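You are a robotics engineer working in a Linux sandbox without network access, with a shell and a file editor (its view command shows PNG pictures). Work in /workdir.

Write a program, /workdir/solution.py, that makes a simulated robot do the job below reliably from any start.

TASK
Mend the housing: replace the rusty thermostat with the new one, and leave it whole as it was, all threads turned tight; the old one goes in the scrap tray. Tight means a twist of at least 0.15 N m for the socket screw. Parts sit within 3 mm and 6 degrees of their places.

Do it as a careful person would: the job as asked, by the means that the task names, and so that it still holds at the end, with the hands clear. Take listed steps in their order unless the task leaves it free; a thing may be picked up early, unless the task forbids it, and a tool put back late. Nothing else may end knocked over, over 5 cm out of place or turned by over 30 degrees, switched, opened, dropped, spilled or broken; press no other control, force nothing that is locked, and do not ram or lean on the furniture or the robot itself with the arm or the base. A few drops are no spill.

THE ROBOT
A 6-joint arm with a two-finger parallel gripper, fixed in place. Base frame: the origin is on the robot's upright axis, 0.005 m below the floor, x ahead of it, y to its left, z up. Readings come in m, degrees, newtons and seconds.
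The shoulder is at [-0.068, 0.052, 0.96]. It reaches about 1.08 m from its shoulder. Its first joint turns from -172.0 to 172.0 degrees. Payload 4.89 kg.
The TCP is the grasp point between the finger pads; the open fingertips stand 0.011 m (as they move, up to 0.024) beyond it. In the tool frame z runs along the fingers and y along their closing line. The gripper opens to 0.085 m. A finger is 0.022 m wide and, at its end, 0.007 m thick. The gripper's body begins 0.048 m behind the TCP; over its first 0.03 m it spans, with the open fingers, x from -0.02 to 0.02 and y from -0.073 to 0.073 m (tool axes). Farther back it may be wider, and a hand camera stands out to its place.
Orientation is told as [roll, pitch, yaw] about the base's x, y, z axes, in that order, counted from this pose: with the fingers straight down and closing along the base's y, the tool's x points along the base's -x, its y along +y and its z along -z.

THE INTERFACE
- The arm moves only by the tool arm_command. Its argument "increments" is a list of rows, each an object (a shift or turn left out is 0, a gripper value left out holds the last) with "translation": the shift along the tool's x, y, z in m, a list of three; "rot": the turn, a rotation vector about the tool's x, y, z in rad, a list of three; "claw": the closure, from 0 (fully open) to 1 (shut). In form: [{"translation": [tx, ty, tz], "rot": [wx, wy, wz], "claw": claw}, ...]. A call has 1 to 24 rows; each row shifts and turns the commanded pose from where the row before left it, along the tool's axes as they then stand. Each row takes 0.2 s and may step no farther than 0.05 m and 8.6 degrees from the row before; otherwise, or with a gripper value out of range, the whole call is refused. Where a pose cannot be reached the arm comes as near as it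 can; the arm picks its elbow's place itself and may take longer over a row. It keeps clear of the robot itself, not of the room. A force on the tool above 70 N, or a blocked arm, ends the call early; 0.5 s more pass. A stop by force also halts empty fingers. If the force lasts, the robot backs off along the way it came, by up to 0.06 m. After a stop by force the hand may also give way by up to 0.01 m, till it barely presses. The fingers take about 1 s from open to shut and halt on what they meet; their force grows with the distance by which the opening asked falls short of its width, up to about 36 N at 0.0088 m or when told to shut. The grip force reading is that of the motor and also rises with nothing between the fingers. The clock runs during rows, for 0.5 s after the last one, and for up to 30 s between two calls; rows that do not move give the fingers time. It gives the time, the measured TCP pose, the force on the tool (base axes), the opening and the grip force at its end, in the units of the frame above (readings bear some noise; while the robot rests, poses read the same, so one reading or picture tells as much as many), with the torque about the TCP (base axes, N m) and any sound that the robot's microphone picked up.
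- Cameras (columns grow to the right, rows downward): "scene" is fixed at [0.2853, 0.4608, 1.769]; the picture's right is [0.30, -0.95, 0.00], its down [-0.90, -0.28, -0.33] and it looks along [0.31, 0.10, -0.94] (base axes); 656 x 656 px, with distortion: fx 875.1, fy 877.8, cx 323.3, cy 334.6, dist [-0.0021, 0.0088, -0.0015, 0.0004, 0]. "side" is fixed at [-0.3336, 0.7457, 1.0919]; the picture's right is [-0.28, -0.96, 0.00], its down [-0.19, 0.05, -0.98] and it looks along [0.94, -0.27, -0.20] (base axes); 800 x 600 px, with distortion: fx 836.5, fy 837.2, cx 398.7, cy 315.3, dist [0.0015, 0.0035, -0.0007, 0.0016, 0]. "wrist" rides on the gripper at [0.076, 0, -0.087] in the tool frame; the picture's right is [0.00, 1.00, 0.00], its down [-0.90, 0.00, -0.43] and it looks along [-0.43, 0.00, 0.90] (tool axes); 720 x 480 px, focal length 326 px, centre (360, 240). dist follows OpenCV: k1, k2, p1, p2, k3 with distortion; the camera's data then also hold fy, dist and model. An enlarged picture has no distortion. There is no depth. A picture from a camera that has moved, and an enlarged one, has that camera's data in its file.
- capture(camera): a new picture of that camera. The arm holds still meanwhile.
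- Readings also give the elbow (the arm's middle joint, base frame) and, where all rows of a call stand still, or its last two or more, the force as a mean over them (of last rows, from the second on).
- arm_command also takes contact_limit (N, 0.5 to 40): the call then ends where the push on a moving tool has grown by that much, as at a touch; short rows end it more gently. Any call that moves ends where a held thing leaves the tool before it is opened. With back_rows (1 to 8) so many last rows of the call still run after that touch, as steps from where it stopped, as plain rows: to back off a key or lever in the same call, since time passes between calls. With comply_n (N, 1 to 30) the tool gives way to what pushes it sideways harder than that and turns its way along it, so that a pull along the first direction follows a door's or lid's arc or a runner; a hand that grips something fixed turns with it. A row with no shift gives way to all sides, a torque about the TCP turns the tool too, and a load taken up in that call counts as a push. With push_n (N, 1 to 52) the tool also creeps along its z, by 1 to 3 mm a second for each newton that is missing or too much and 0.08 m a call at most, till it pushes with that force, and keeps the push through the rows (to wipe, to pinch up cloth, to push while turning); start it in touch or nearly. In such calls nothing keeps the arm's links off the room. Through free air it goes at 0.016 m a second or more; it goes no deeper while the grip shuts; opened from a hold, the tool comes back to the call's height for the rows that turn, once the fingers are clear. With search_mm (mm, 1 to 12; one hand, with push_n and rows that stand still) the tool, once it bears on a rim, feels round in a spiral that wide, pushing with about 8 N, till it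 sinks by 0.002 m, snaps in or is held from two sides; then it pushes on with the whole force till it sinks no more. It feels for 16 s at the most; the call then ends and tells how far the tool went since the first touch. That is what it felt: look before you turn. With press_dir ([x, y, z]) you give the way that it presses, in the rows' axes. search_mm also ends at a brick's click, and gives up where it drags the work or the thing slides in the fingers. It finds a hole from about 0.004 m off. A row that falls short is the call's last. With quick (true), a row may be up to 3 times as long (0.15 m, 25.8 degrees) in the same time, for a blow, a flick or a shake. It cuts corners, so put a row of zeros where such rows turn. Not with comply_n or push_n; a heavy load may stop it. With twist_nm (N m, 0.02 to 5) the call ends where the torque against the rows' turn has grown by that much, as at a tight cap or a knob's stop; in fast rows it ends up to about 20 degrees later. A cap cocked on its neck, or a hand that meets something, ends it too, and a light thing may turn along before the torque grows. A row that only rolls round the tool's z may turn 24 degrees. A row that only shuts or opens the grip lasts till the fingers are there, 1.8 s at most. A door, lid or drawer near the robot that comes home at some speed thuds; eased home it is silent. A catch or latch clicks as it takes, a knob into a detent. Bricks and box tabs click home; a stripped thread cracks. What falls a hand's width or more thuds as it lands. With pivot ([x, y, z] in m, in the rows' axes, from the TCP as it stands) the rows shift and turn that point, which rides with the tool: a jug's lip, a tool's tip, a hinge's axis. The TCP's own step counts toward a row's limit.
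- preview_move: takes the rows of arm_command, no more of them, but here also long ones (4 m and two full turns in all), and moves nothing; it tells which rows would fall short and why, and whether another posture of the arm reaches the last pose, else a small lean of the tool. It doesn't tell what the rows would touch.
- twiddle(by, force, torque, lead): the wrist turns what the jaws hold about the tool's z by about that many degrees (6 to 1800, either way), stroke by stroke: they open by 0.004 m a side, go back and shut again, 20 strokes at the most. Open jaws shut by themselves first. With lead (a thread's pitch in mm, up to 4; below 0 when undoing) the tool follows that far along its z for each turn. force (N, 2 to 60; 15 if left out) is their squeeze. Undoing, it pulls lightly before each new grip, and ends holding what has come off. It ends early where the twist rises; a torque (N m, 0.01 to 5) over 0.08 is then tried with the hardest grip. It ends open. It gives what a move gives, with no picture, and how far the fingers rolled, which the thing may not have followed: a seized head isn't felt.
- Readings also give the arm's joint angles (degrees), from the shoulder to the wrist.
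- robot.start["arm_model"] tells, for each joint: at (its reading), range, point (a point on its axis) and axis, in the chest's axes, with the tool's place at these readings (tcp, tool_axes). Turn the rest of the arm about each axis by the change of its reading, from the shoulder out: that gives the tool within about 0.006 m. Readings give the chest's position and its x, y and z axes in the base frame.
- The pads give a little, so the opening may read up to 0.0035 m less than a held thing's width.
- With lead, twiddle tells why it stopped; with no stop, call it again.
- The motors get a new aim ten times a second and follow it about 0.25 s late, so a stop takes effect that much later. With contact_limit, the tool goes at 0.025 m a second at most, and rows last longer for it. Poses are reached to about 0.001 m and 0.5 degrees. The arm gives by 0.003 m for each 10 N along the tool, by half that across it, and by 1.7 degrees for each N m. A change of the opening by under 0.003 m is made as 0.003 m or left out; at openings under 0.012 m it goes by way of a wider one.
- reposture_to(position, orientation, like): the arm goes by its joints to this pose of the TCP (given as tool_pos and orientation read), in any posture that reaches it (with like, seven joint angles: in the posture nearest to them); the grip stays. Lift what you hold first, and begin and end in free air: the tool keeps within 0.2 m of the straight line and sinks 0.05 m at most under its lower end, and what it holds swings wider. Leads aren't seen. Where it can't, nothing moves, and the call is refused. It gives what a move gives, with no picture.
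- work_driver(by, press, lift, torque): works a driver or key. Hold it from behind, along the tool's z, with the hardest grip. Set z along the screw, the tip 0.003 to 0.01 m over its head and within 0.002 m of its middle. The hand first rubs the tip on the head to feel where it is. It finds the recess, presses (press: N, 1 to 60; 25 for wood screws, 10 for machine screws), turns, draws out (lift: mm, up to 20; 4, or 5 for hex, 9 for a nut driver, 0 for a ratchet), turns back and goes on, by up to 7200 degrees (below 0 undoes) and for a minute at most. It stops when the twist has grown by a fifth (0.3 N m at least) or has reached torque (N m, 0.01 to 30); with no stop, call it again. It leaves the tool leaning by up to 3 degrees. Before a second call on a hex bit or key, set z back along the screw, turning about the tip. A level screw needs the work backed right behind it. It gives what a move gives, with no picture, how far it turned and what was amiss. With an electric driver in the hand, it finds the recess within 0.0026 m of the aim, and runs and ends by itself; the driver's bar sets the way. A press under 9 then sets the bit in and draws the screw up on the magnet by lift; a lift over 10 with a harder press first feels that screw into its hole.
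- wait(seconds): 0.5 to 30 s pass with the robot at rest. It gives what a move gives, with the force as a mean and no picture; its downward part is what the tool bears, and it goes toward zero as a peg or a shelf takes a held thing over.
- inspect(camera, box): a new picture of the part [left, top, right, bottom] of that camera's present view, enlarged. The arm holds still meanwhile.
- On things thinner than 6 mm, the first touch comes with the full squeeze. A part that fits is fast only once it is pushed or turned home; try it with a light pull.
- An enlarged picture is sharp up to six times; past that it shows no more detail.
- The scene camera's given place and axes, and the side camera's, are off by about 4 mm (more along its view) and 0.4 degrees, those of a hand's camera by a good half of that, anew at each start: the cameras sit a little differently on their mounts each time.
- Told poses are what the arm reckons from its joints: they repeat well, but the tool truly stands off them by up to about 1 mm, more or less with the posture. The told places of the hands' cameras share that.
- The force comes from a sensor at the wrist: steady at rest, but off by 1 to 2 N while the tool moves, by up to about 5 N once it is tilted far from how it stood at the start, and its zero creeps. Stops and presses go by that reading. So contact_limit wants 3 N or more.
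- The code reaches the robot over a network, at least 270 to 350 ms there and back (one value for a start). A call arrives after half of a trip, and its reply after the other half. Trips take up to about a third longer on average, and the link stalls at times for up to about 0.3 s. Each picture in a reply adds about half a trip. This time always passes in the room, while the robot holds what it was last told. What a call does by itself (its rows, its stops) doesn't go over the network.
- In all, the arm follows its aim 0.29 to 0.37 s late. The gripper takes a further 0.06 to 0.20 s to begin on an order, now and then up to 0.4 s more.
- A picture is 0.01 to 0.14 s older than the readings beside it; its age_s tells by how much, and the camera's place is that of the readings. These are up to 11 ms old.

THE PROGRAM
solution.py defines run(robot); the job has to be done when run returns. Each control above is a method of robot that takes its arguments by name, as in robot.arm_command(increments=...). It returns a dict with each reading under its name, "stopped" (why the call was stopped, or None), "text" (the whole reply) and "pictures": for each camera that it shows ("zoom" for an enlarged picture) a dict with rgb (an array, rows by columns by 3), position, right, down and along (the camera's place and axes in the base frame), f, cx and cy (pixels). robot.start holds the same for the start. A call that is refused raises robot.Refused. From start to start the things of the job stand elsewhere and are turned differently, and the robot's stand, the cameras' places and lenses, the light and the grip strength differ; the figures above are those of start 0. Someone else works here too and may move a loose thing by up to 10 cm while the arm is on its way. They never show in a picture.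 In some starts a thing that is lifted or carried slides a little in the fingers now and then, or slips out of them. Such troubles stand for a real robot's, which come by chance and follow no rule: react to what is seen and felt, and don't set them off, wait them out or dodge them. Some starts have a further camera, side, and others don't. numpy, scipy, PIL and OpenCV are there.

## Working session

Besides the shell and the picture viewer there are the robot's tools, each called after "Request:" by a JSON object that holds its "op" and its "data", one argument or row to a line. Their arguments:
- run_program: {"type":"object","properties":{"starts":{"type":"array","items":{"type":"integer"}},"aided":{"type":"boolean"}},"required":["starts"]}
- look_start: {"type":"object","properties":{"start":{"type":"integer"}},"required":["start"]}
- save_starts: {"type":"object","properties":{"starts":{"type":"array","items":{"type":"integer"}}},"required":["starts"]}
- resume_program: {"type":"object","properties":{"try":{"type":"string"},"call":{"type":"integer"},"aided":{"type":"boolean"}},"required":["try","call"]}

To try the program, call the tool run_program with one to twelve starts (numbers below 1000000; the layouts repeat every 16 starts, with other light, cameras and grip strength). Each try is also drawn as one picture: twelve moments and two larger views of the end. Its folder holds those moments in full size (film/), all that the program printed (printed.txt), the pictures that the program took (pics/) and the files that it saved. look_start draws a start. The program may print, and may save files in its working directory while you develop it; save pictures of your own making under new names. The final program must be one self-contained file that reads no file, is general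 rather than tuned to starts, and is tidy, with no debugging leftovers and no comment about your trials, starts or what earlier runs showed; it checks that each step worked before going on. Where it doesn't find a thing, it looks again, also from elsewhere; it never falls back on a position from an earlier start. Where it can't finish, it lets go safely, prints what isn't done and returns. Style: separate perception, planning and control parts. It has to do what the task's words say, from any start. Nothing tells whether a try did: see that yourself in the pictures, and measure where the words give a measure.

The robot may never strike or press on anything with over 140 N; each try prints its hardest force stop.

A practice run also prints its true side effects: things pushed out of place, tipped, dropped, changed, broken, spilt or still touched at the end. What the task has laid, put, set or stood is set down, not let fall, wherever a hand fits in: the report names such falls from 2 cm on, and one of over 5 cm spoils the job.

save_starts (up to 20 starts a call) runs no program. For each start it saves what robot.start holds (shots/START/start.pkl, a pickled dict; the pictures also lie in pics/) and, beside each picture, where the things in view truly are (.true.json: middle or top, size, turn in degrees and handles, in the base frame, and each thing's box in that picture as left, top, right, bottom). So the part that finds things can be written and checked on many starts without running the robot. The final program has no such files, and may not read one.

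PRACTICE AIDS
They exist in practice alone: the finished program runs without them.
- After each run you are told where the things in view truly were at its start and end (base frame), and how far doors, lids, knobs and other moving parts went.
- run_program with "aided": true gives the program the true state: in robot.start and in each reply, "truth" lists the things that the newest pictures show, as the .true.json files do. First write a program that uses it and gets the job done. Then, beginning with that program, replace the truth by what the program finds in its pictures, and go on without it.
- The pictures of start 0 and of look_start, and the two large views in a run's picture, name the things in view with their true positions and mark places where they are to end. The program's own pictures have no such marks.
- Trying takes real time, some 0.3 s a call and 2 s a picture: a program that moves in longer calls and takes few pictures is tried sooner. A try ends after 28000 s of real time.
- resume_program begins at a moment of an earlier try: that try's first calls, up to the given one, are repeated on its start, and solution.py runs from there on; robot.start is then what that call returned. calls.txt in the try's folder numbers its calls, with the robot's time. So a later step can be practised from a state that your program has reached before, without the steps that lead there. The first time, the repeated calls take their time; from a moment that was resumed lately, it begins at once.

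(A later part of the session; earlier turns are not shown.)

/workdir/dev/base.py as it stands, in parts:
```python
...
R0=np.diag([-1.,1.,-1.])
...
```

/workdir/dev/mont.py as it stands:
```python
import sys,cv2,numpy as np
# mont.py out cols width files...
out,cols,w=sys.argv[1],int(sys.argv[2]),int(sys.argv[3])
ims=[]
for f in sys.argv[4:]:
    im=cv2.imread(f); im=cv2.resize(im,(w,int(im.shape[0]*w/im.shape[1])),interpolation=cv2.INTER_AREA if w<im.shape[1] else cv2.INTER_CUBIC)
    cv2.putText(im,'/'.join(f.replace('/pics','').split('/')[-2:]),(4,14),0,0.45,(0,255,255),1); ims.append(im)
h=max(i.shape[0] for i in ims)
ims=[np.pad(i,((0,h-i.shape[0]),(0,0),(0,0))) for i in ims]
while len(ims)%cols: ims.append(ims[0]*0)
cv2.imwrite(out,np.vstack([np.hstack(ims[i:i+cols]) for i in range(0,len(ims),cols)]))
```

```bash
cd /workdir && mkdir -p src && cat > dev/vis0.py <<'EOF'
import pickle, glob, numpy as np, cv2
from scipy.spatial.transform import Rotation as Rot
from scipy.optimize import least_squares
from scipy.ndimage import map_coordinates, gaussian_filter1d
class Cam:
    def __init__(s,pic):
        s.rgb=pic['rgb']; s.p0=np.array(pic['position'],float)
        u,_,v=np.linalg.svd(np.column_stack([pic['right'],pic['down'],pic['along']])); s.R0=u@v
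        s.f=np.array([pic['f'],pic.get('fy',pic['f'])]); s.c=np.array([pic['cx'],pic['cy']])-0.5
        s.mount(np.zeros(6))
        im=cv2.GaussianBlur(s.rgb.astype(np.float32),(0,0),0.8)
        s.ch={'red':im[...,0]-im[...,1],'lum':im.mean(2),'green':im[...,1]}
    def mount(s,m):
        s.p=s.p0+s.R0@m[:3]; s.R=s.R0@Rot.from_rotvec(m[3:]).as_matrix(); return s
    def proj(s,P):
        q=(np.asarray(P)-s.p)@s.R; return q[...,:2]/q[...,2:]*s.f+s.c
    def plane(s,uv,z):
        uv=np.asarray(uv,float); d=np.concatenate([(uv-s.c)/s.f,np.ones(uv.shape[:-1]+(1,))],-1)@s.R.T
        return s.p+d*((z-s.p[2])/d[...,2:])
def Rz(a): c,s=np.cos(a),np.sin(a); return np.array([[c,-s,0],[s,c,0],[0,0,1.]])
def place(pose,P): return np.asarray(P)@Rz(pose[3]).T+pose[:3]
def local(pose,P): return (np.asarray(P)-pose[:3])@Rz(pose[3])
def load(d,n):
    o=pickle.load(open(f'{d}/{n}.pkl','rb')); c=Cam(o['pic']); c.truth={t['name']:t for t in o['truth']}; c.tl=o['truth']; c.tool=o['tool']; return c
def truepose(d):
    c=load(d,'ov'); o=c.truth['water outlet']; sc=[t['centre'] for t in c.tl if 'screw' in t['name']]
    xy=np.mean([o['centre'][:2]]+[s[:2] for s in sc],0)
    return np.array([*xy,c.truth['new thermostat']['foot_top_z'][0],np.radians(o['yaw'])])
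def topview(c,pose,z,x0,x1,y0,y1,res):
    X,Y=np.meshgrid(np.arange(x0,x1,res),np.arange(y1,y0,-res))
    uv=c.proj(place(pose,np.stack([X,Y,X*0+z],-1))).astype(np.float32)
    return cv2.remap(c.rgb,uv[...,0],uv[...,1],cv2.INTER_CUBIC)
def match(c,P,T,ch,pol,rng):
    uv=c.proj(P); t=c.proj(P+1e-4*T)-uv; t/=np.linalg.norm(t,axis=1,keepdims=True); n=np.stack([-t[:,1],t[:,0]],1)
    s=np.arange(-rng-1,rng+1.01,0.5); q=uv[:,None]+s[None,:,None]*n[:,None]
    pr=np.mean([map_coordinates(c.ch[ch],[(q+k*t[:,None])[...,1],(q+k*t[:,None])[...,0]],order=1,mode='nearest') for k in(-1.5,0,1.5)],0)
    g=-(pr[:,2:]-pr[:,:-2]); g=g*pol if pol else abs(g); s=s[1:-1]
    i=np.argmax(g[:,1:-1],1)+1; k=np.arange(len(i)); a,b,d=g[k,i-1],g[k,i],g[k,i+1]
    off=s[i]+0.25*(a-d)/np.minimum(a-2*b+d,-1e-6)
    h,w=c.rgb.shape[:2]
    ok=(b>2)&(b>=a)&(b>=d)&(uv>3).all(1)&(uv<[w-4,h-4]).all(1)
    return uv+off[:,None]*n,n,ok
def circle(x,y,z,r,n=40,a0=0,a1=360):
    a=np.radians(np.linspace(a0,a1,n,endpoint=False)); return np.stack([x+r*np.cos(a),y+r*np.sin(a),z+0*a],1),np.stack([-np.sin(a),np.cos(a),0*a],1)
def line(a,b,n=20):
    a,b=np.array(a,float),np.array(b,float); t=np.linspace(0.06,0.94,n)[:,None]; return a+t*(b-a),np.tile((b-a)/np.linalg.norm(b-a),(n,1))
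DIRS=sorted(glob.glob('runs/012_start*'))
EOF
cat > /tmp/a.py <<'EOF'
import sys; sys.path.insert(0,'dev')
from vis0 import *
d='runs/012_start17'; pose=truepose(d)
np.set_printoptions(precision=1,suppress=True)
def tri(obs):
    A=np.zeros((3,3));b=np.zeros(3)
    for n,uv in obs:
        c=load(d,n); r=c.plane(np.array(uv)*720/640,0)-c.p; r/=np.linalg.norm(r); M=np.eye(3)-np.outer(r,r); A+=M;b+=M@c.p
    return local(pose,np.linalg.solve(A,b))*1000
print('bolt',tri([('h90',(126,64)),('h180',(451,45)),('h0',(211,387))]))
print('bolt',tri([('h90',(510,62)),('h180',(421,387)),('h0',(180,37))]))
print('corner',tri([('h90',(93,31)),('h180',(481,12)),('h0',(191,404))]))
print('bore',tri([('h90',(318,336)),('h180',(315,312)),('h0',(317,305))]))
print('hole',tri([('s90',(522,226)),('s180',(316,359)),('s0',(316,84))]))
print('hole2',tri([('s90',(387,226)),('s0',(316,190))]))
print('base',tri([('s90',(600,31)),('s180',(426,398)),('s0',(186,23))]))
print('base',tri([('s90',(99,32)),('s180',(449,37)),('s0',(207,363))]))
print('block',tri([('s90',(600,141)),('s180',(374,408)),('s0',(249,21))]))
print('block',tri([('s90',(594,308)),('s180',(259,408)),('s0',(386,21))]))
print('bolt',tri([('s90',(349,79)),('s180',(407,235)),('s0',(226,210))]))
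print('rim',tri([('n0',(311,196)),('n2',(313,214))]))
EOF
python3 /tmp/a.py; python3 dev/mont.py pics/m.png 2 960 runs/012_start0/s0.png runs/012_start0/s180.png runs/012_start0/n0.png runs/012_start0/n2.png runs/010_start0/e0z.png runs/010_start0/h0z.png
```

```text
bolt [ 72.7 -52.4   6.3]
bolt [-71.8 -52.4   6.1]
corner [ 84.1 -63.8   2.4]
bore [  0.4   0.1 124.7]
hole [147.6  15.3  14.5]
hole2 [177.2  14.3  16.6]
base [130.9 -23.9   0.4]
base [239.1 -24.   -0.1]
block [131.6  -3.9  16.4]
block [131.2  34.8  14.5]
bolt [185.2 -14.2   2.2]
rim [ -60.6 -131.8   26.5]
```

View /workdir/pics/m.png

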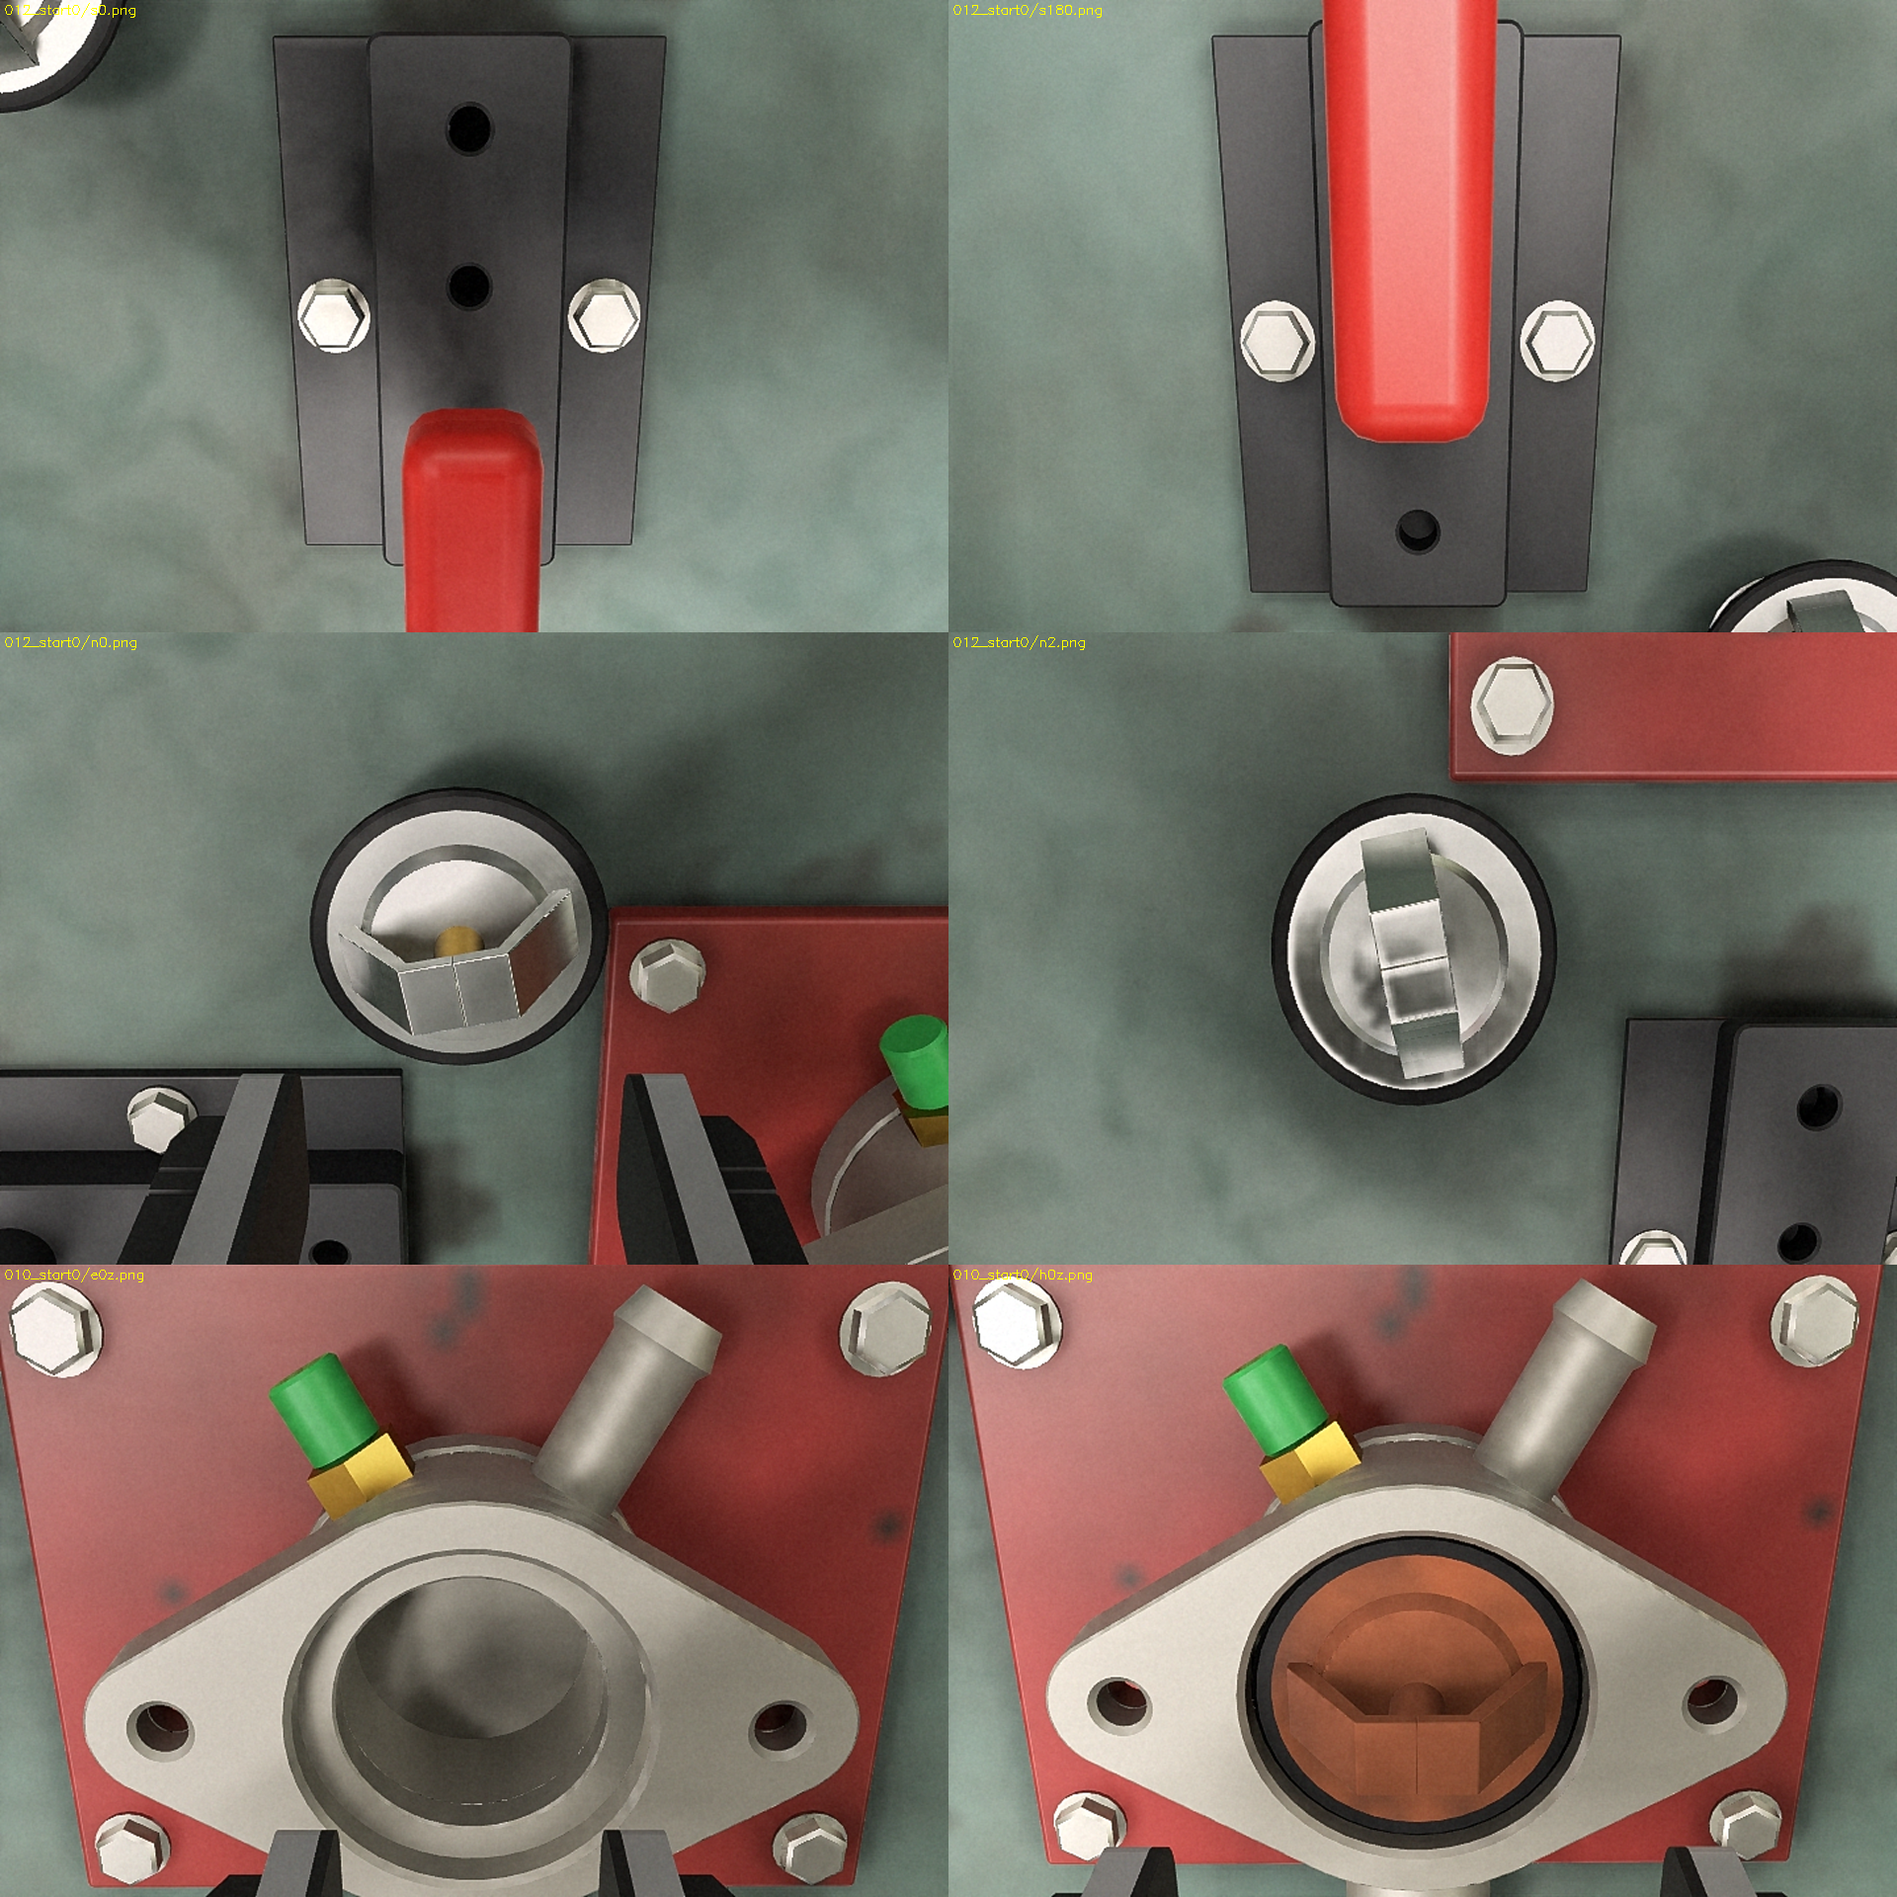

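```bash
cd /workdir && cat > dev/geom.py <<'EOF'
import sys; sys.path.insert(0,'dev')
from vis0 import *
import re
from scipy.sparse import lil_matrix
np.set_printoptions(precision=2,suppress=True,linewidth=150)
G0=dict(a=85,b=65,pz=7,bx=73,by=53,br=8,bz=9.5,bore=13,sx=185,sy=15,sby=29.5,sbr=8,sbz=4.5,h1x=147.6,h2x=177.4,hy=15,hr=4.8,hz=19,sa=54,sb=39,sz=3)
names=list(G0)
def model(g,view):
    g={k:v/1000 for k,v in zip(names,g)}; M=[]
    if view[0]=='h':
        a,b,z=g['a'],g['b'],g['pz']; C=[(a,-b,z),(a,b,z),(-a,b,z),(-a,-b,z)]
        for i in range(4): M.append((*line(C[i],C[(i+1)%4]),'red',1,'edge%d'%i))
        for x in(-1,1):
            for y in(-1,1): M.append((*circle(x*g['bx'],y*g['by'],g['bz'],g['br'],16),'red',-1,'bolt'))
        M.append((*circle(0,0,.130,g['bore']),'lum',-1,'bore'))
    else:
        for y in(-1,1): M.append((*circle(g['sx'],g['sy']+y*g['sby'],g['sbz'],g['sbr'],20),'lum',1,'sbolt'))
        M.append((*circle(g['h1x'],g['hy'],g['hz'],g['hr'],20),'lum',-1,'hole'))
        if view!='s180': M.append((*circle(g['h2x'],g['hy'],g['hz'],g['hr'],20),'lum',-1,'hole'))
        x,y,a,b,z=g['sx'],g['sy'],g['sa'],g['sb'],g['sz']; C=[(x+a,y-b,z),(x+a,y+b,z),(x-a,y+b,z),(x-a,y-b,z)]
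        for i in (1,3): M.append((*line(C[i],C[(i+1)%4]),'green',-1,'sedge'))
    return M
VIEWS=['h90','h180','h0','s180','s90','s0']
cams=[[load(d,v) for v in VIEWS] for d in DIRS]; P0=np.array([truepose(d) for d in DIRS])
touch=np.array([float(re.search('TOUCH (.*)',open(d+'/printed.txt').read())[1]) for d in DIRS])
ng=len(names); x=np.concatenate([list(G0.values()),np.zeros(10*len(DIRS))])
def un(x,i):
    v=x[ng+10*i:ng+10*i+10]; return P0[i]+v[:4]*[1e-3,1e-3,1e-3,np.pi/180], v[4:]*([1e-3]*3+[np.pi/180]*3)
for rng in (22,12,6,3,3):
    obs=[]
    for i in range(len(DIRS)):
        pose,m=un(x,i); o=[]
        for c,v in zip(cams[i],VIEWS):
            c.mount(m); r=[match(c,place(pose,P),T@Rz(pose[3]).T,ch,pol,rng) for P,T,ch,pol,_ in model(x[:ng],v)]
            o.append([np.concatenate(k) for k in zip(*r)])
        obs.append(o)
    def res1(x,i,Ms):
        pose,m=un(x,i); out=[]
        for c,v,(uv,n,ok) in zip(cams[i],VIEWS,obs[i]):
            out.append(((c.mount(m).proj(place(pose,Ms[v]))-uv)*n).sum(1)*ok)
        v=x[ng+10*i:ng+10*i+10]
        return np.concatenate(out),np.r_[v[4:7]/2.5,v[7:]/0.25,(v[2]-(touch[i]-touch.mean())*1000)/0.3]*2
    def res(x):
        Ms={v:np.concatenate([k[0] for k in model(x[:ng],v)]) for v in VIEWS}; out=[]
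        for i in range(len(DIRS)):
            r,p=res1(x,i,Ms); s=rng/4; out+=[np.sign(r)*s*np.sqrt(np.log1p((r/s)**2)),p]
        return np.concatenate(out+[(x[:ng]-list(G0.values()))*(5 if rng>15 else 0.3)])
    x=least_squares(res,x,max_nfev=12).x
    print(rng,np.sqrt(np.mean(res(x)**2)))
print(dict(zip(names,x[:ng].round(2).tolist())))
for i,d in enumerate(DIRS): print(d[-7:],x[ng+10*i:ng+10*i+10],round(touch[i]*1000,1))
Ms={v:np.concatenate([k[0] for k in model(x[:ng],v)]) for v in VIEWS}
lab=np.concatenate([[v+k[4]]*len(k[0]) for v in VIEWS for k in model(x[:ng],v)])
R=np.array([res1(x,i,Ms)[0] for i in range(len(DIRS))])
for l in dict.fromkeys(lab):
    r=R[:,lab==l]; print(l,'n',round((r!=0).mean(),2),'med',np.median(r[r!=0]).round(2),'mad',np.median(abs(r[r!=0])).round(2))
pickle.dump({d:un(x,i) for i,d in enumerate(DIRS)},open('dev/calib.pkl','wb'))
ims=[]
i=1; pose,m=un(x,i)
for c,v,(uv,n,ok) in zip(cams[i],VIEWS,obs[i]):
    im=c.rgb[...,::-1].copy()
    for p in c.mount(m).proj(place(pose,Ms[v])): cv2.circle(im,tuple(np.round(p).astype(int)),1,(0,255,0),-1)
    ims.append(im)
cv2.imwrite('pics/m.png',np.vstack([np.hstack(ims[k:k+2]) for k in(0,2,4)]))
EOF
time python3 dev/geom.py
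```

```text
22 2.1146757079075065
12 1.0656318556517304
6 0.5751211943313889
3 0.43890865350588
3 0.43736259859026566
{'a': 85.06, 'b': 65.03, 'pz': 6.5, 'bx': 73.04, 'by': 53.02, 'br': 8.18, 'bz': 9.02, 'bore': 13.88, 'sx': 185.0, 'sy': 15.19, 'sby': 30.03, 'sbr': 8.08, 'sbz': 5.05, 'h1x': 147.24, 'h2x': 177.06, 'hy': 15.0, 'hr': 4.41, 'hz': 16.42, 'sa': 54.0, 'sb': 40.27, 'sz': 2.52}
_start0 [ 0.12 -0.12 -0.53  0.01  1.08  1.27 -3.11  0.16  0.08  0.02] 102.5
start17 [ 0.32  0.22  0.53 -0.03  1.66  2.38 -6.    0.06 -0.12  0.05] 103.6
start18 [-0.12 -0.16  0.01  0.22 -0.75 -0.31 -0.68  0.14  0.03 -0.14] 103.0
start19 [ 0.46  0.07  0.22 -0.13  1.05  4.18  1.65 -0.04 -0.13  0.08] 103.2
start20 [ 0.41 -0.2  -0.59 -0.31  2.28  3.41  1.39 -0.04 -0.02 -0.04] 102.4
start21 [ 0.07 -0.58  0.83 -0.42  0.87 -0.84  0.97  0.19 -0.18  0.16] 103.8
start22 [-0.6  -0.59 -0.77  0.22 -0.01  2.71  1.98 -0.15 -0.04  0.  ] 102.2
start23 [-0.18  0.29  0.1  -0.13 -0.54  2.45  0.13  0.11  0.18 -0.16] 103.1
start25 [ 0.08  0.07 -0.24  0.16  0.42  1.02  3.96  0.02  0.06  0.3 ] 102.7
start26 [ 0.09  0.2  -0.13 -0.13  5.2  -0.95  3.37 -0.01 -0.05  0.24] 102.8
start29 [-0.28  0.36  0.22 -0.01  0.02 -0.09  0.04 -0.06 -0.16 -0.04] 103.2
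start30 [ 0.15  0.81  0.3   0.14  0.69  3.31  0.44  0.06 -0.16 -0.03] 103.3
h90edge0 n 1.0 med 0.04 mad 0.13
h90edge1 n 0.6 med -0.18 mad 0.27
h90edge2 n 1.0 med 0.15 mad 0.16
h90edge3 n 0.99 med -0.12 mad 0.22
h90bolt n 1.0 med -0.01 mad 0.28
h90bore n 1.0 med -0.0 mad 0.31
h180edge0 n 0.11 med -0.04 mad 0.13
h180edge1 n 0.81 med -0.0 mad 0.26
h180edge2 n 0.8 med -0.12 mad 0.23
h180edge3 n 0.95 med 0.24 mad 0.34
h180bolt n 0.97 med -0.02 mad 0.3
h180bore n 1.0 med -0.01 mad 0.26
h0edge0 n 0.8 med -0.21 mad 0.31
h0edge1 n 0.8 med 0.05 mad 0.22
h0edge2 n 0.08 med 0.09 mad 0.09
h0edge3 n 0.95 med 0.02 mad 0.22
h0bolt n 0.94 med -0.06 mad 0.27
h0bore n 1.0 med -0.0 mad 0.37
s180sbolt n 1.0 med -0.01 mad 0.3
s180hole n 0.99 med -0.5 mad 0.71
s180sedge n 1.0 med 0.2 mad 0.28
s90sbolt n 0.87 med 0.06 mad 0.49
s90hole n 0.98 med -0.1 mad 0.66
s90sedge n 0.96 med -0.26 mad 0.32
s0sbolt n 1.0 med -0.04 mad 0.23
s0hole n 0.96 med 0.55 mad 1.14
s0sedge n 1.0 med 0.1 mad 0.18
real	0m33.156s
user	0m43.936s
sys	0m0.744s
```

View /workdir/pics/m.png

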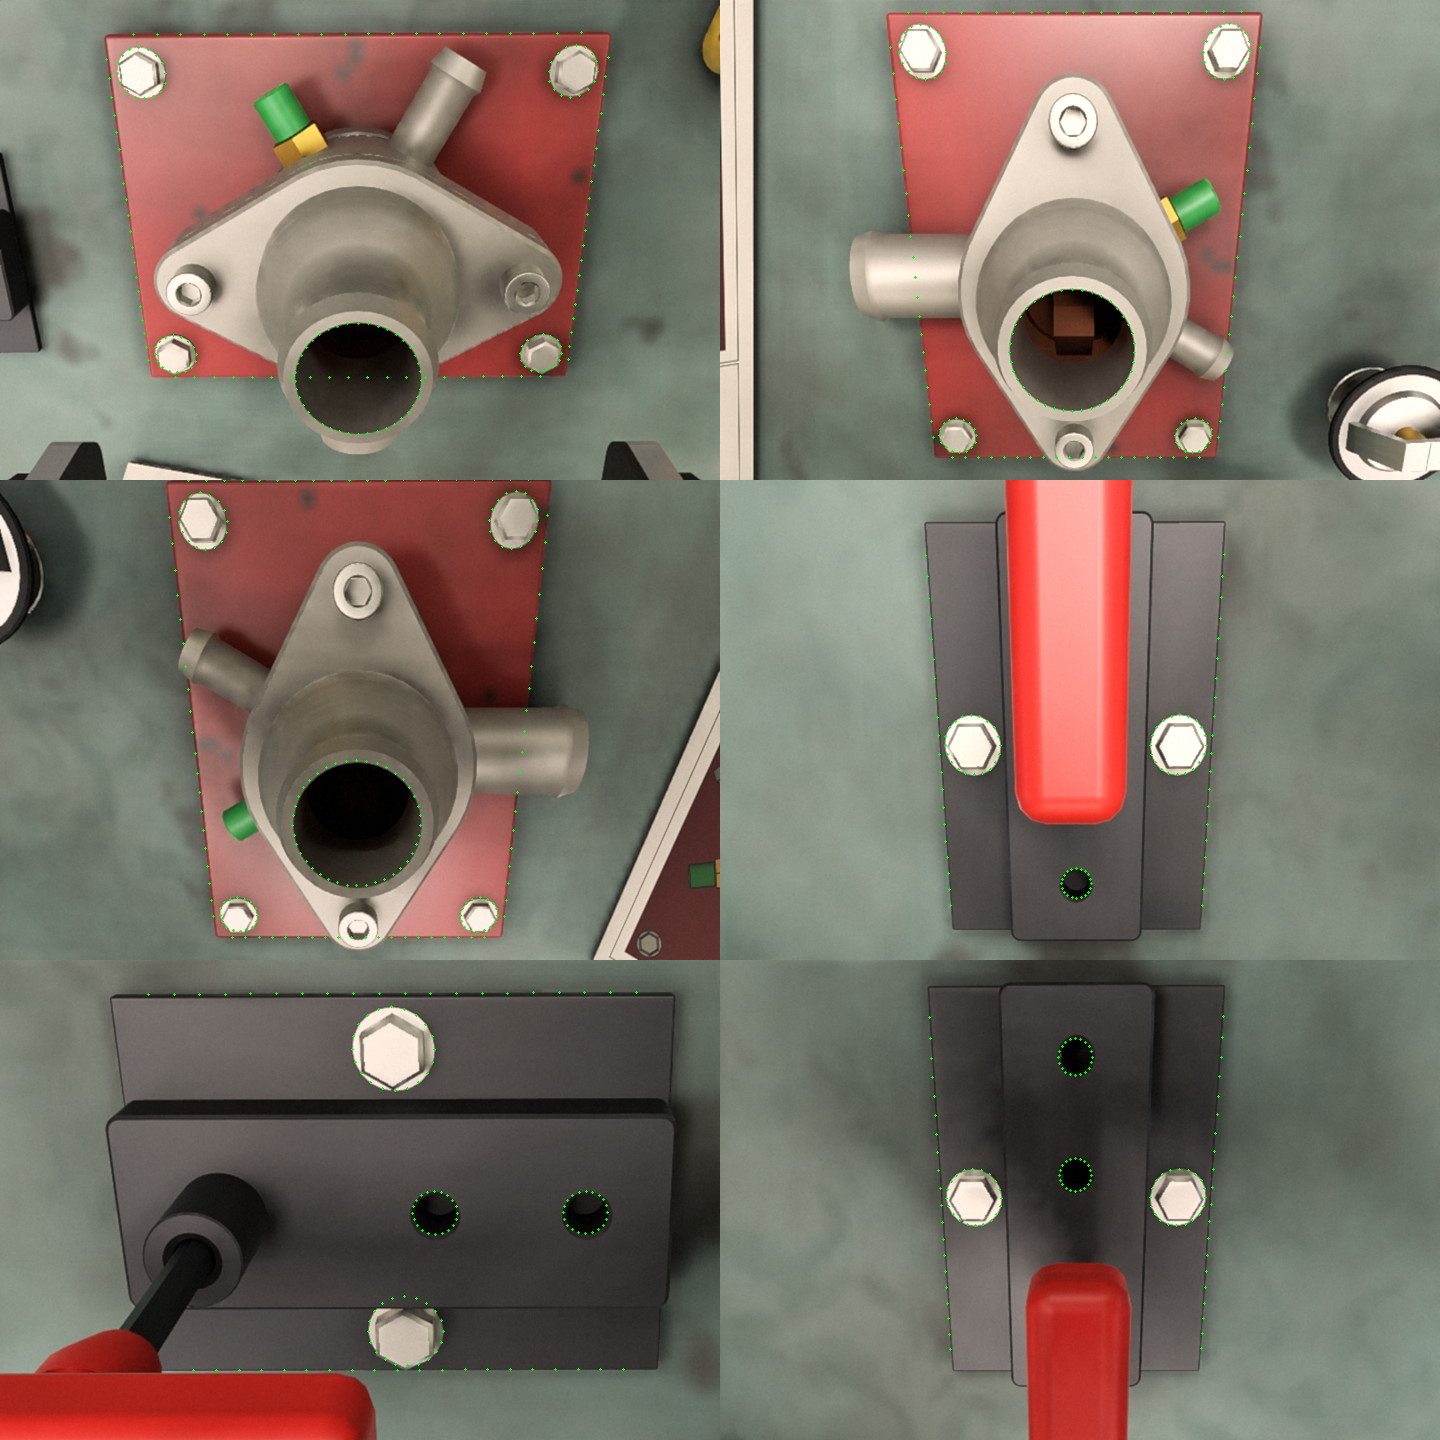

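```bash
cd /workdir && ls runs/010_start0/*.png runs/008_start0/*.png runs/003_start0/*.png | tr '\n' ' '; d=runs/010_start0; python3 dev/mont.py pics/m.png 3 640 $d/o2z.png $d/p1z.png $d/o3z.png $d/t0z.png $d/t2.png $d/n1z.png $d/n2z.png $d/n3z.png $(ls runs/008_start0/s0_*.png | tail -1)
```

```text
runs/003_start0/film.png runs/003_start0/k0.png runs/003_start0/k1.png runs/003_start0/k2.png runs/003_start0/k2z.png runs/003_start0/k3.png runs/003_start0/k3z.png runs/003_start0/k4z.png runs/003_start0/s1.png runs/003_start0/s2.png runs/003_start0/s3.png runs/008_start0/film.png runs/008_start0/o0.png runs/008_start0/o1.png runs/008_start0/s0_0.png runs/008_start0/s0_1.png runs/008_start0/s0_2.png runs/008_start0/s0_3.png runs/008_start0/s0_4.png runs/008_start0/s1_0.png runs/008_start0/s1_1.png runs/008_start0/s1_2.png runs/008_start0/s1_3.png runs/008_start0/s1_4.png runs/008_start0/so1.png runs/008_start0/so2.png runs/010_start0/e0z.png runs/010_start0/e1z.png runs/010_start0/film.png runs/010_start0/h0z.png runs/010_start0/h1z.png runs/010_start0/h2z.png runs/010_start0/n1z.png runs/010_start0/n2z.png runs/010_start0/n3z.png runs/010_start0/o2.png runs/010_start0/o2z.png runs/010_start0/o2zb.png runs/010_start0/o3z.png runs/010_start0/p1z.png runs/010_start0/p2z.png runs/010_start0/p3z.png runs/010_start0/s0_0.png runs/010_start0/s0_1.png runs/010_start0/s0_2.png runs/010_start0/s0_3.png runs/010_start0/s0_4.png runs/010_start0/s0_5.png runs/010_start0/se.png runs/010_start0/so3.png runs/010_start0/so5.png runs/010_start0/st1.png runs/010_start0/t0z.png runs/010_start0/t1z.png runs/010_start0/t2.png 
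```

View /workdir/pics/m.png

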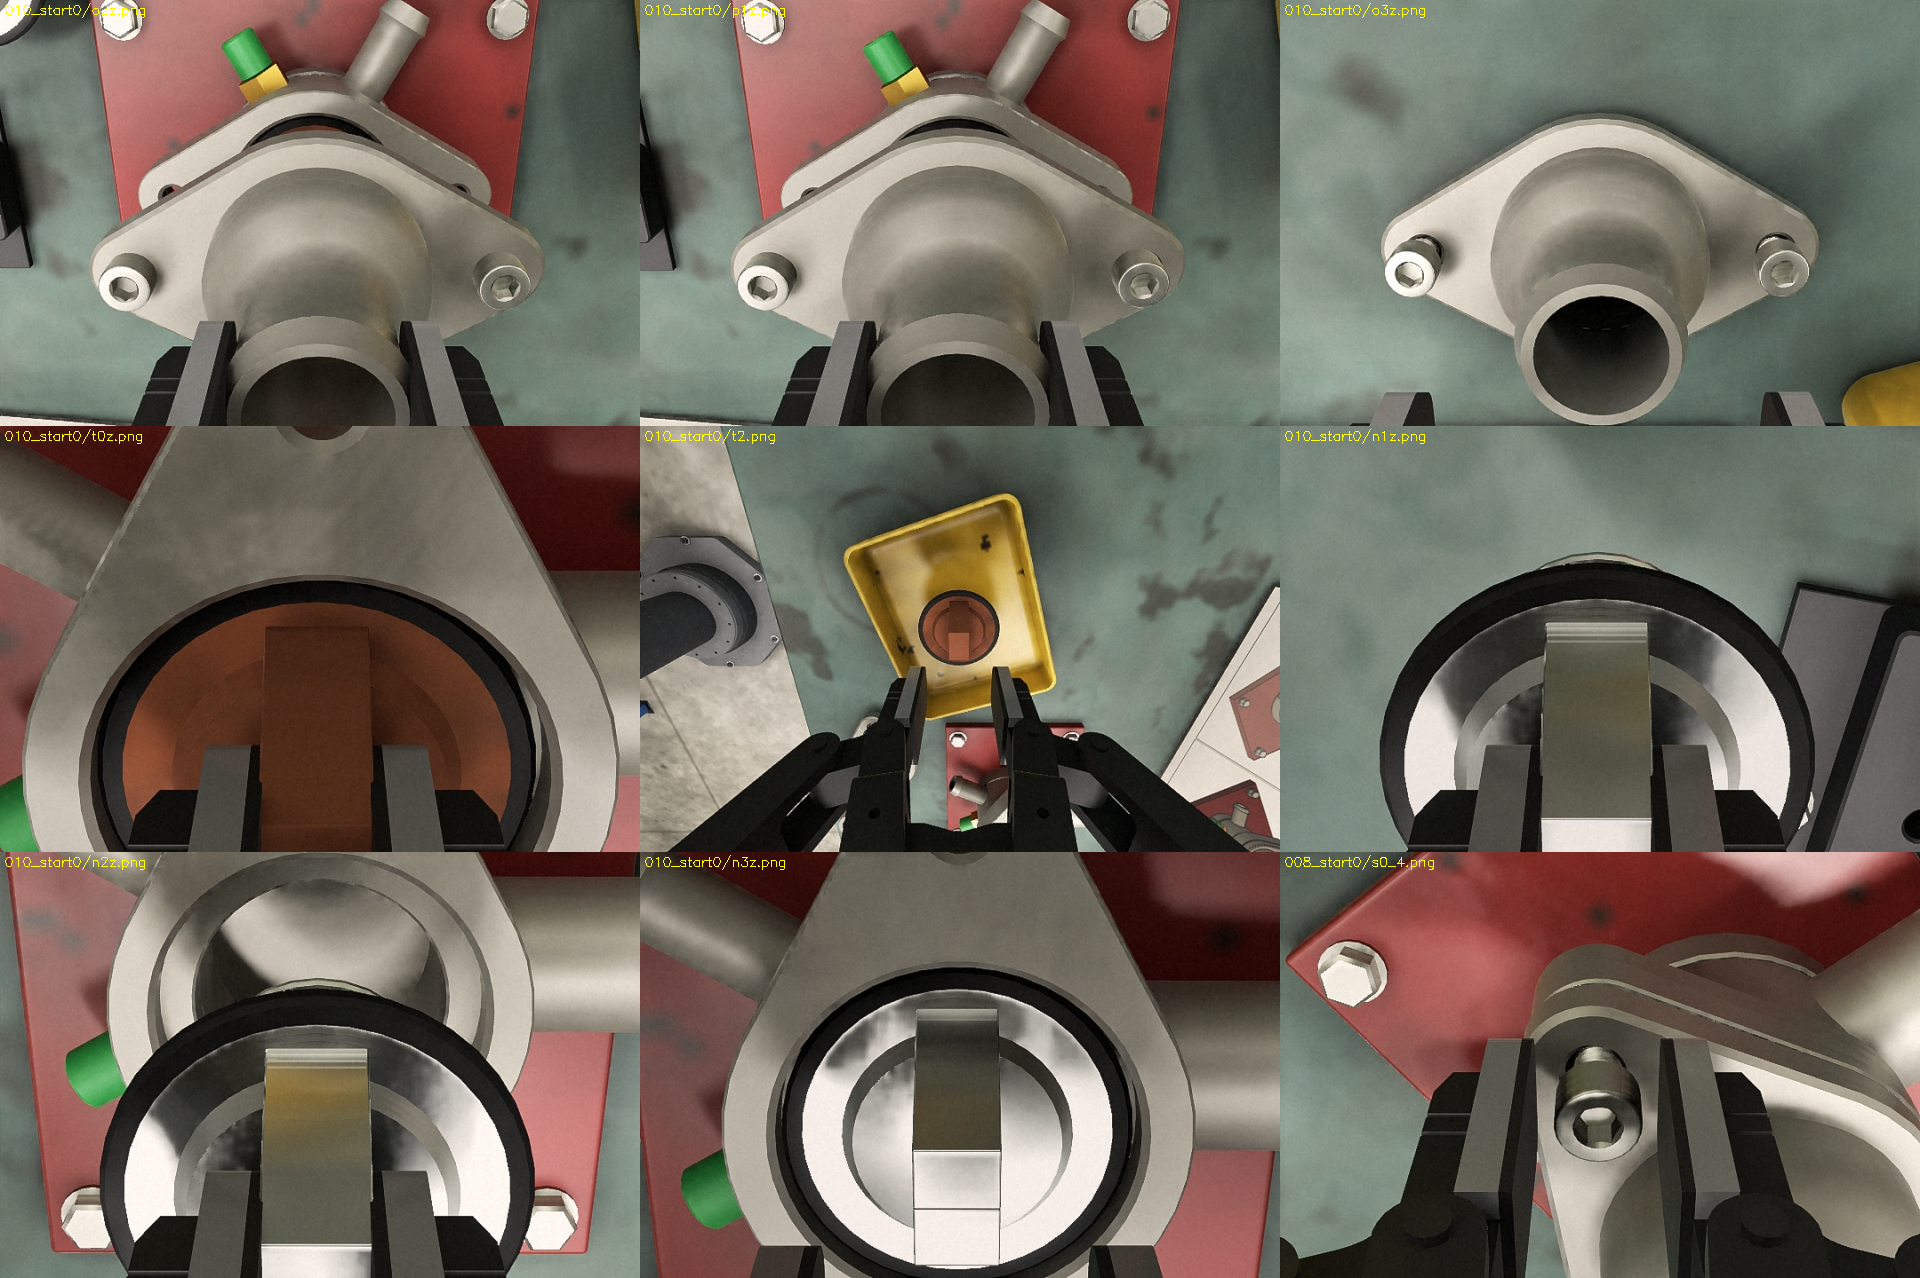

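```bash
cd /workdir
cat > dev/geom2.py <<'EOF'
import sys; sys.path.insert(0,'dev')
from vis0 import *
np.set_printoptions(precision=2,suppress=True,linewidth=150)
cal=pickle.load(open('dev/calib.pkl','rb'))
# thermostat
out=[]
for d in DIRS:
    pose,m=cal[d]; cs=[load(d,v).mount(m) for v in('n0','n1','n2')]
    t=cs[0].truth['new thermostat']; P0=np.array([*t['centre'][:2],pose[2],np.radians(t['yaw'])])
    def model(x):
        x=x/1000; p=P0+[x[0],x[1],0,np.radians(x[2]*1000)]
        a,b,z=x[7],x[8],x[9]; C=[(a,-b,z),(a,b,z),(-a,b,z),(-a,-b,z)]
        return p,[(*circle(0,0,x[4],x[3]),'lum',1),(*circle(0,0,x[6],x[5]),'lum',-1)]+[(*line(C[i],C[(i+1)%4],8),'lum',0) for i in range(4)]
    x=np.array([0,0,0,24.5,34,27.5,32,10,6,57.])
    for rng in(8,4,3):
        p,M=model(x); obs=[[match(c,place(p,P),T@Rz(p[3]).T,ch,pol,rng) for P,T,ch,pol in M] for c in cs]
        def res(x):
            p,M=model(x); return np.concatenate([((c.proj(place(p,k[0]))-uv)*n).sum(1)*ok for c,o in zip(cs,obs) for k,(uv,n,ok) in zip(M,o)])
        x=least_squares(res,x,loss='cauchy',f_scale=1).x
    print(d[-7:],x); out.append(x)
print(np.median(out,0))
# flange
out=[]
def flange(R,r,z,ex=0.048):
    al=np.arccos((R-r)/ex); M=[]
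    A=np.degrees(al)
    M.append(circle(ex,0,z,r,10,-A,A)); M.append(circle(-ex,0,z,r,10,180-A,180+A))
    M.append(circle(0,0,z,R,8,A,180-A)); M.append(circle(0,0,z,R,8,180+A,360-A))
    c,s=np.cos(al),np.sin(al)
    M+= [line((ex+r*c,r*s,z),(R*c,R*s,z),10),line((-R*c,R*s,z),(-ex-r*c,r*s,z),10),line((-ex-r*c,-r*s,z),(-R*c,-R*s,z),10),line((R*c,-R*s,z),(ex+r*c,-r*s,z),10)]
    return np.concatenate([k[0] for k in M]),np.concatenate([k[1] for k in M])
for d in DIRS:
    pose,m=cal[d]; cs=[load(d,v).mount(m) for v in('h90','h0','h180')]
    def model(x):
        x=x/1000
        return pose,[(*flange(x[0],x[1],x[2]),'lum',1)]+[(*circle(s*x[3],0,x[5],x[4]),'lum',0) for s in(-1,1)]
    x=np.array([36,12,71,48,6,79.])
    for rng in(6,4,3):
        p,M=model(x); obs=[[match(c,place(p,P),T@Rz(p[3]).T,ch,pol,rng) for P,T,ch,pol in M] for c in cs]
        def res(x):
            p,M=model(x); return np.concatenate([((c.proj(place(p,k[0]))-uv)*n).sum(1)*ok for c,o in zip(cs,obs) for k,(uv,n,ok) in zip(M,o)])
        x=least_squares(res,x,loss='cauchy',f_scale=1).x
    k=load(d,'s90f').truth['hex key']
    print(d[-7:],x,local(pose,k['centre'])*1000); out.append(np.r_[x,local(pose,k['centre'])*1000])
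print(np.mean(out,0))
EOF
python3 dev/geom2.py; python3 dev/mont.py pics/m.png 4 480 shots/{0,1,2,3,4,5,6,7,8,9,10,11,12,13,14,15}/pics/000_scene.png
```

```text
_start0 [ 0.58  0.3  -0.71 24.11 33.43 27.51 31.76  9.03  5.8  56.74]
start17 [ 0.4   0.31  0.27 24.15 33.62 27.43 31.86  8.99  5.94 56.41]
start18 [ 0.03 -0.2   0.04 24.18 33.36 27.47 31.73  9.09  5.8  56.83]
start19 [-0.03 -0.59 -0.46 24.07 34.43 27.35 32.81  9.05  5.77 57.6 ]
start20 [ 0.53  0.12 -0.61 24.19 33.1  27.55 31.45  9.15  5.97 56.04]
start21 [ 0.21 -0.33 -0.7  24.2  32.52 27.61 30.53  9.06  5.81 56.19]
start22 [-0.76 -0.82 -0.83 24.08 33.84 27.4  32.2   9.    6.43 55.9 ]
start23 [-0.61  0.84 -0.03 24.14 33.72 27.38 32.21  9.18  6.44 55.25]
start25 [ 0.43  0.23  0.01 24.13 33.83 27.45 32.19  9.06  5.81 57.05]
start26 [-0.46  0.42 -0.05 24.09 33.42 27.48 31.96  9.03  5.9  56.3 ]
start29 [-0.17  0.85 -0.5  24.14 33.41 27.52 31.88  9.07  5.78 56.74]
start30 [ 0.58  0.42 -0.   24.09 33.48 27.49 32.01  9.06  5.81 56.62]
[ 0.12  0.26 -0.26 24.13 33.45 27.47 31.92  9.06  5.81 56.51]
_start0 [35.56 12.09 68.04 48.    6.17 78.37] [219.11  14.74  73.53]
start17 [34.9  10.88 71.14 48.01  6.18 78.28] [219.11  15.49  72.47]
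start18 [35.59 12.11 68.22 48.07  6.18 78.16] [219.32  14.96  72.99]
start19 [35.93 12.   69.05 48.04  6.2  78.17] [218.43  15.47  72.78]
start20 [34.77 10.78 71.28 48.01  6.17 78.3 ] [218.49  14.75  73.59]
start21 [35.6  12.11 68.51 48.    6.16 78.33] [218.53  15.48  72.17]
start22 [35.84 11.05 69.84 48.03  6.19 78.33] [219.01  15.43  73.77]
start23 [36.07 11.79 69.23 48.05  6.18 78.2 ] [219.54  14.37  72.9 ]
start25 [35.98 12.1  68.93 48.02  6.19 78.31] [218.76  15.45  73.24]
start26 [35.67 11.98 68.51 48.    6.18 78.54] [219.14  14.97  73.13]
start29 [34.84 10.84 70.97 48.05  6.19 78.15] [219.57  14.26  72.78]
start30 [34.75 10.77 71.1  48.01  6.17 78.57] [219.61  14.43  72.7 ]
[ 35.46  11.54  69.57  48.02   6.18  78.31 219.05  14.98  73.  ]
```

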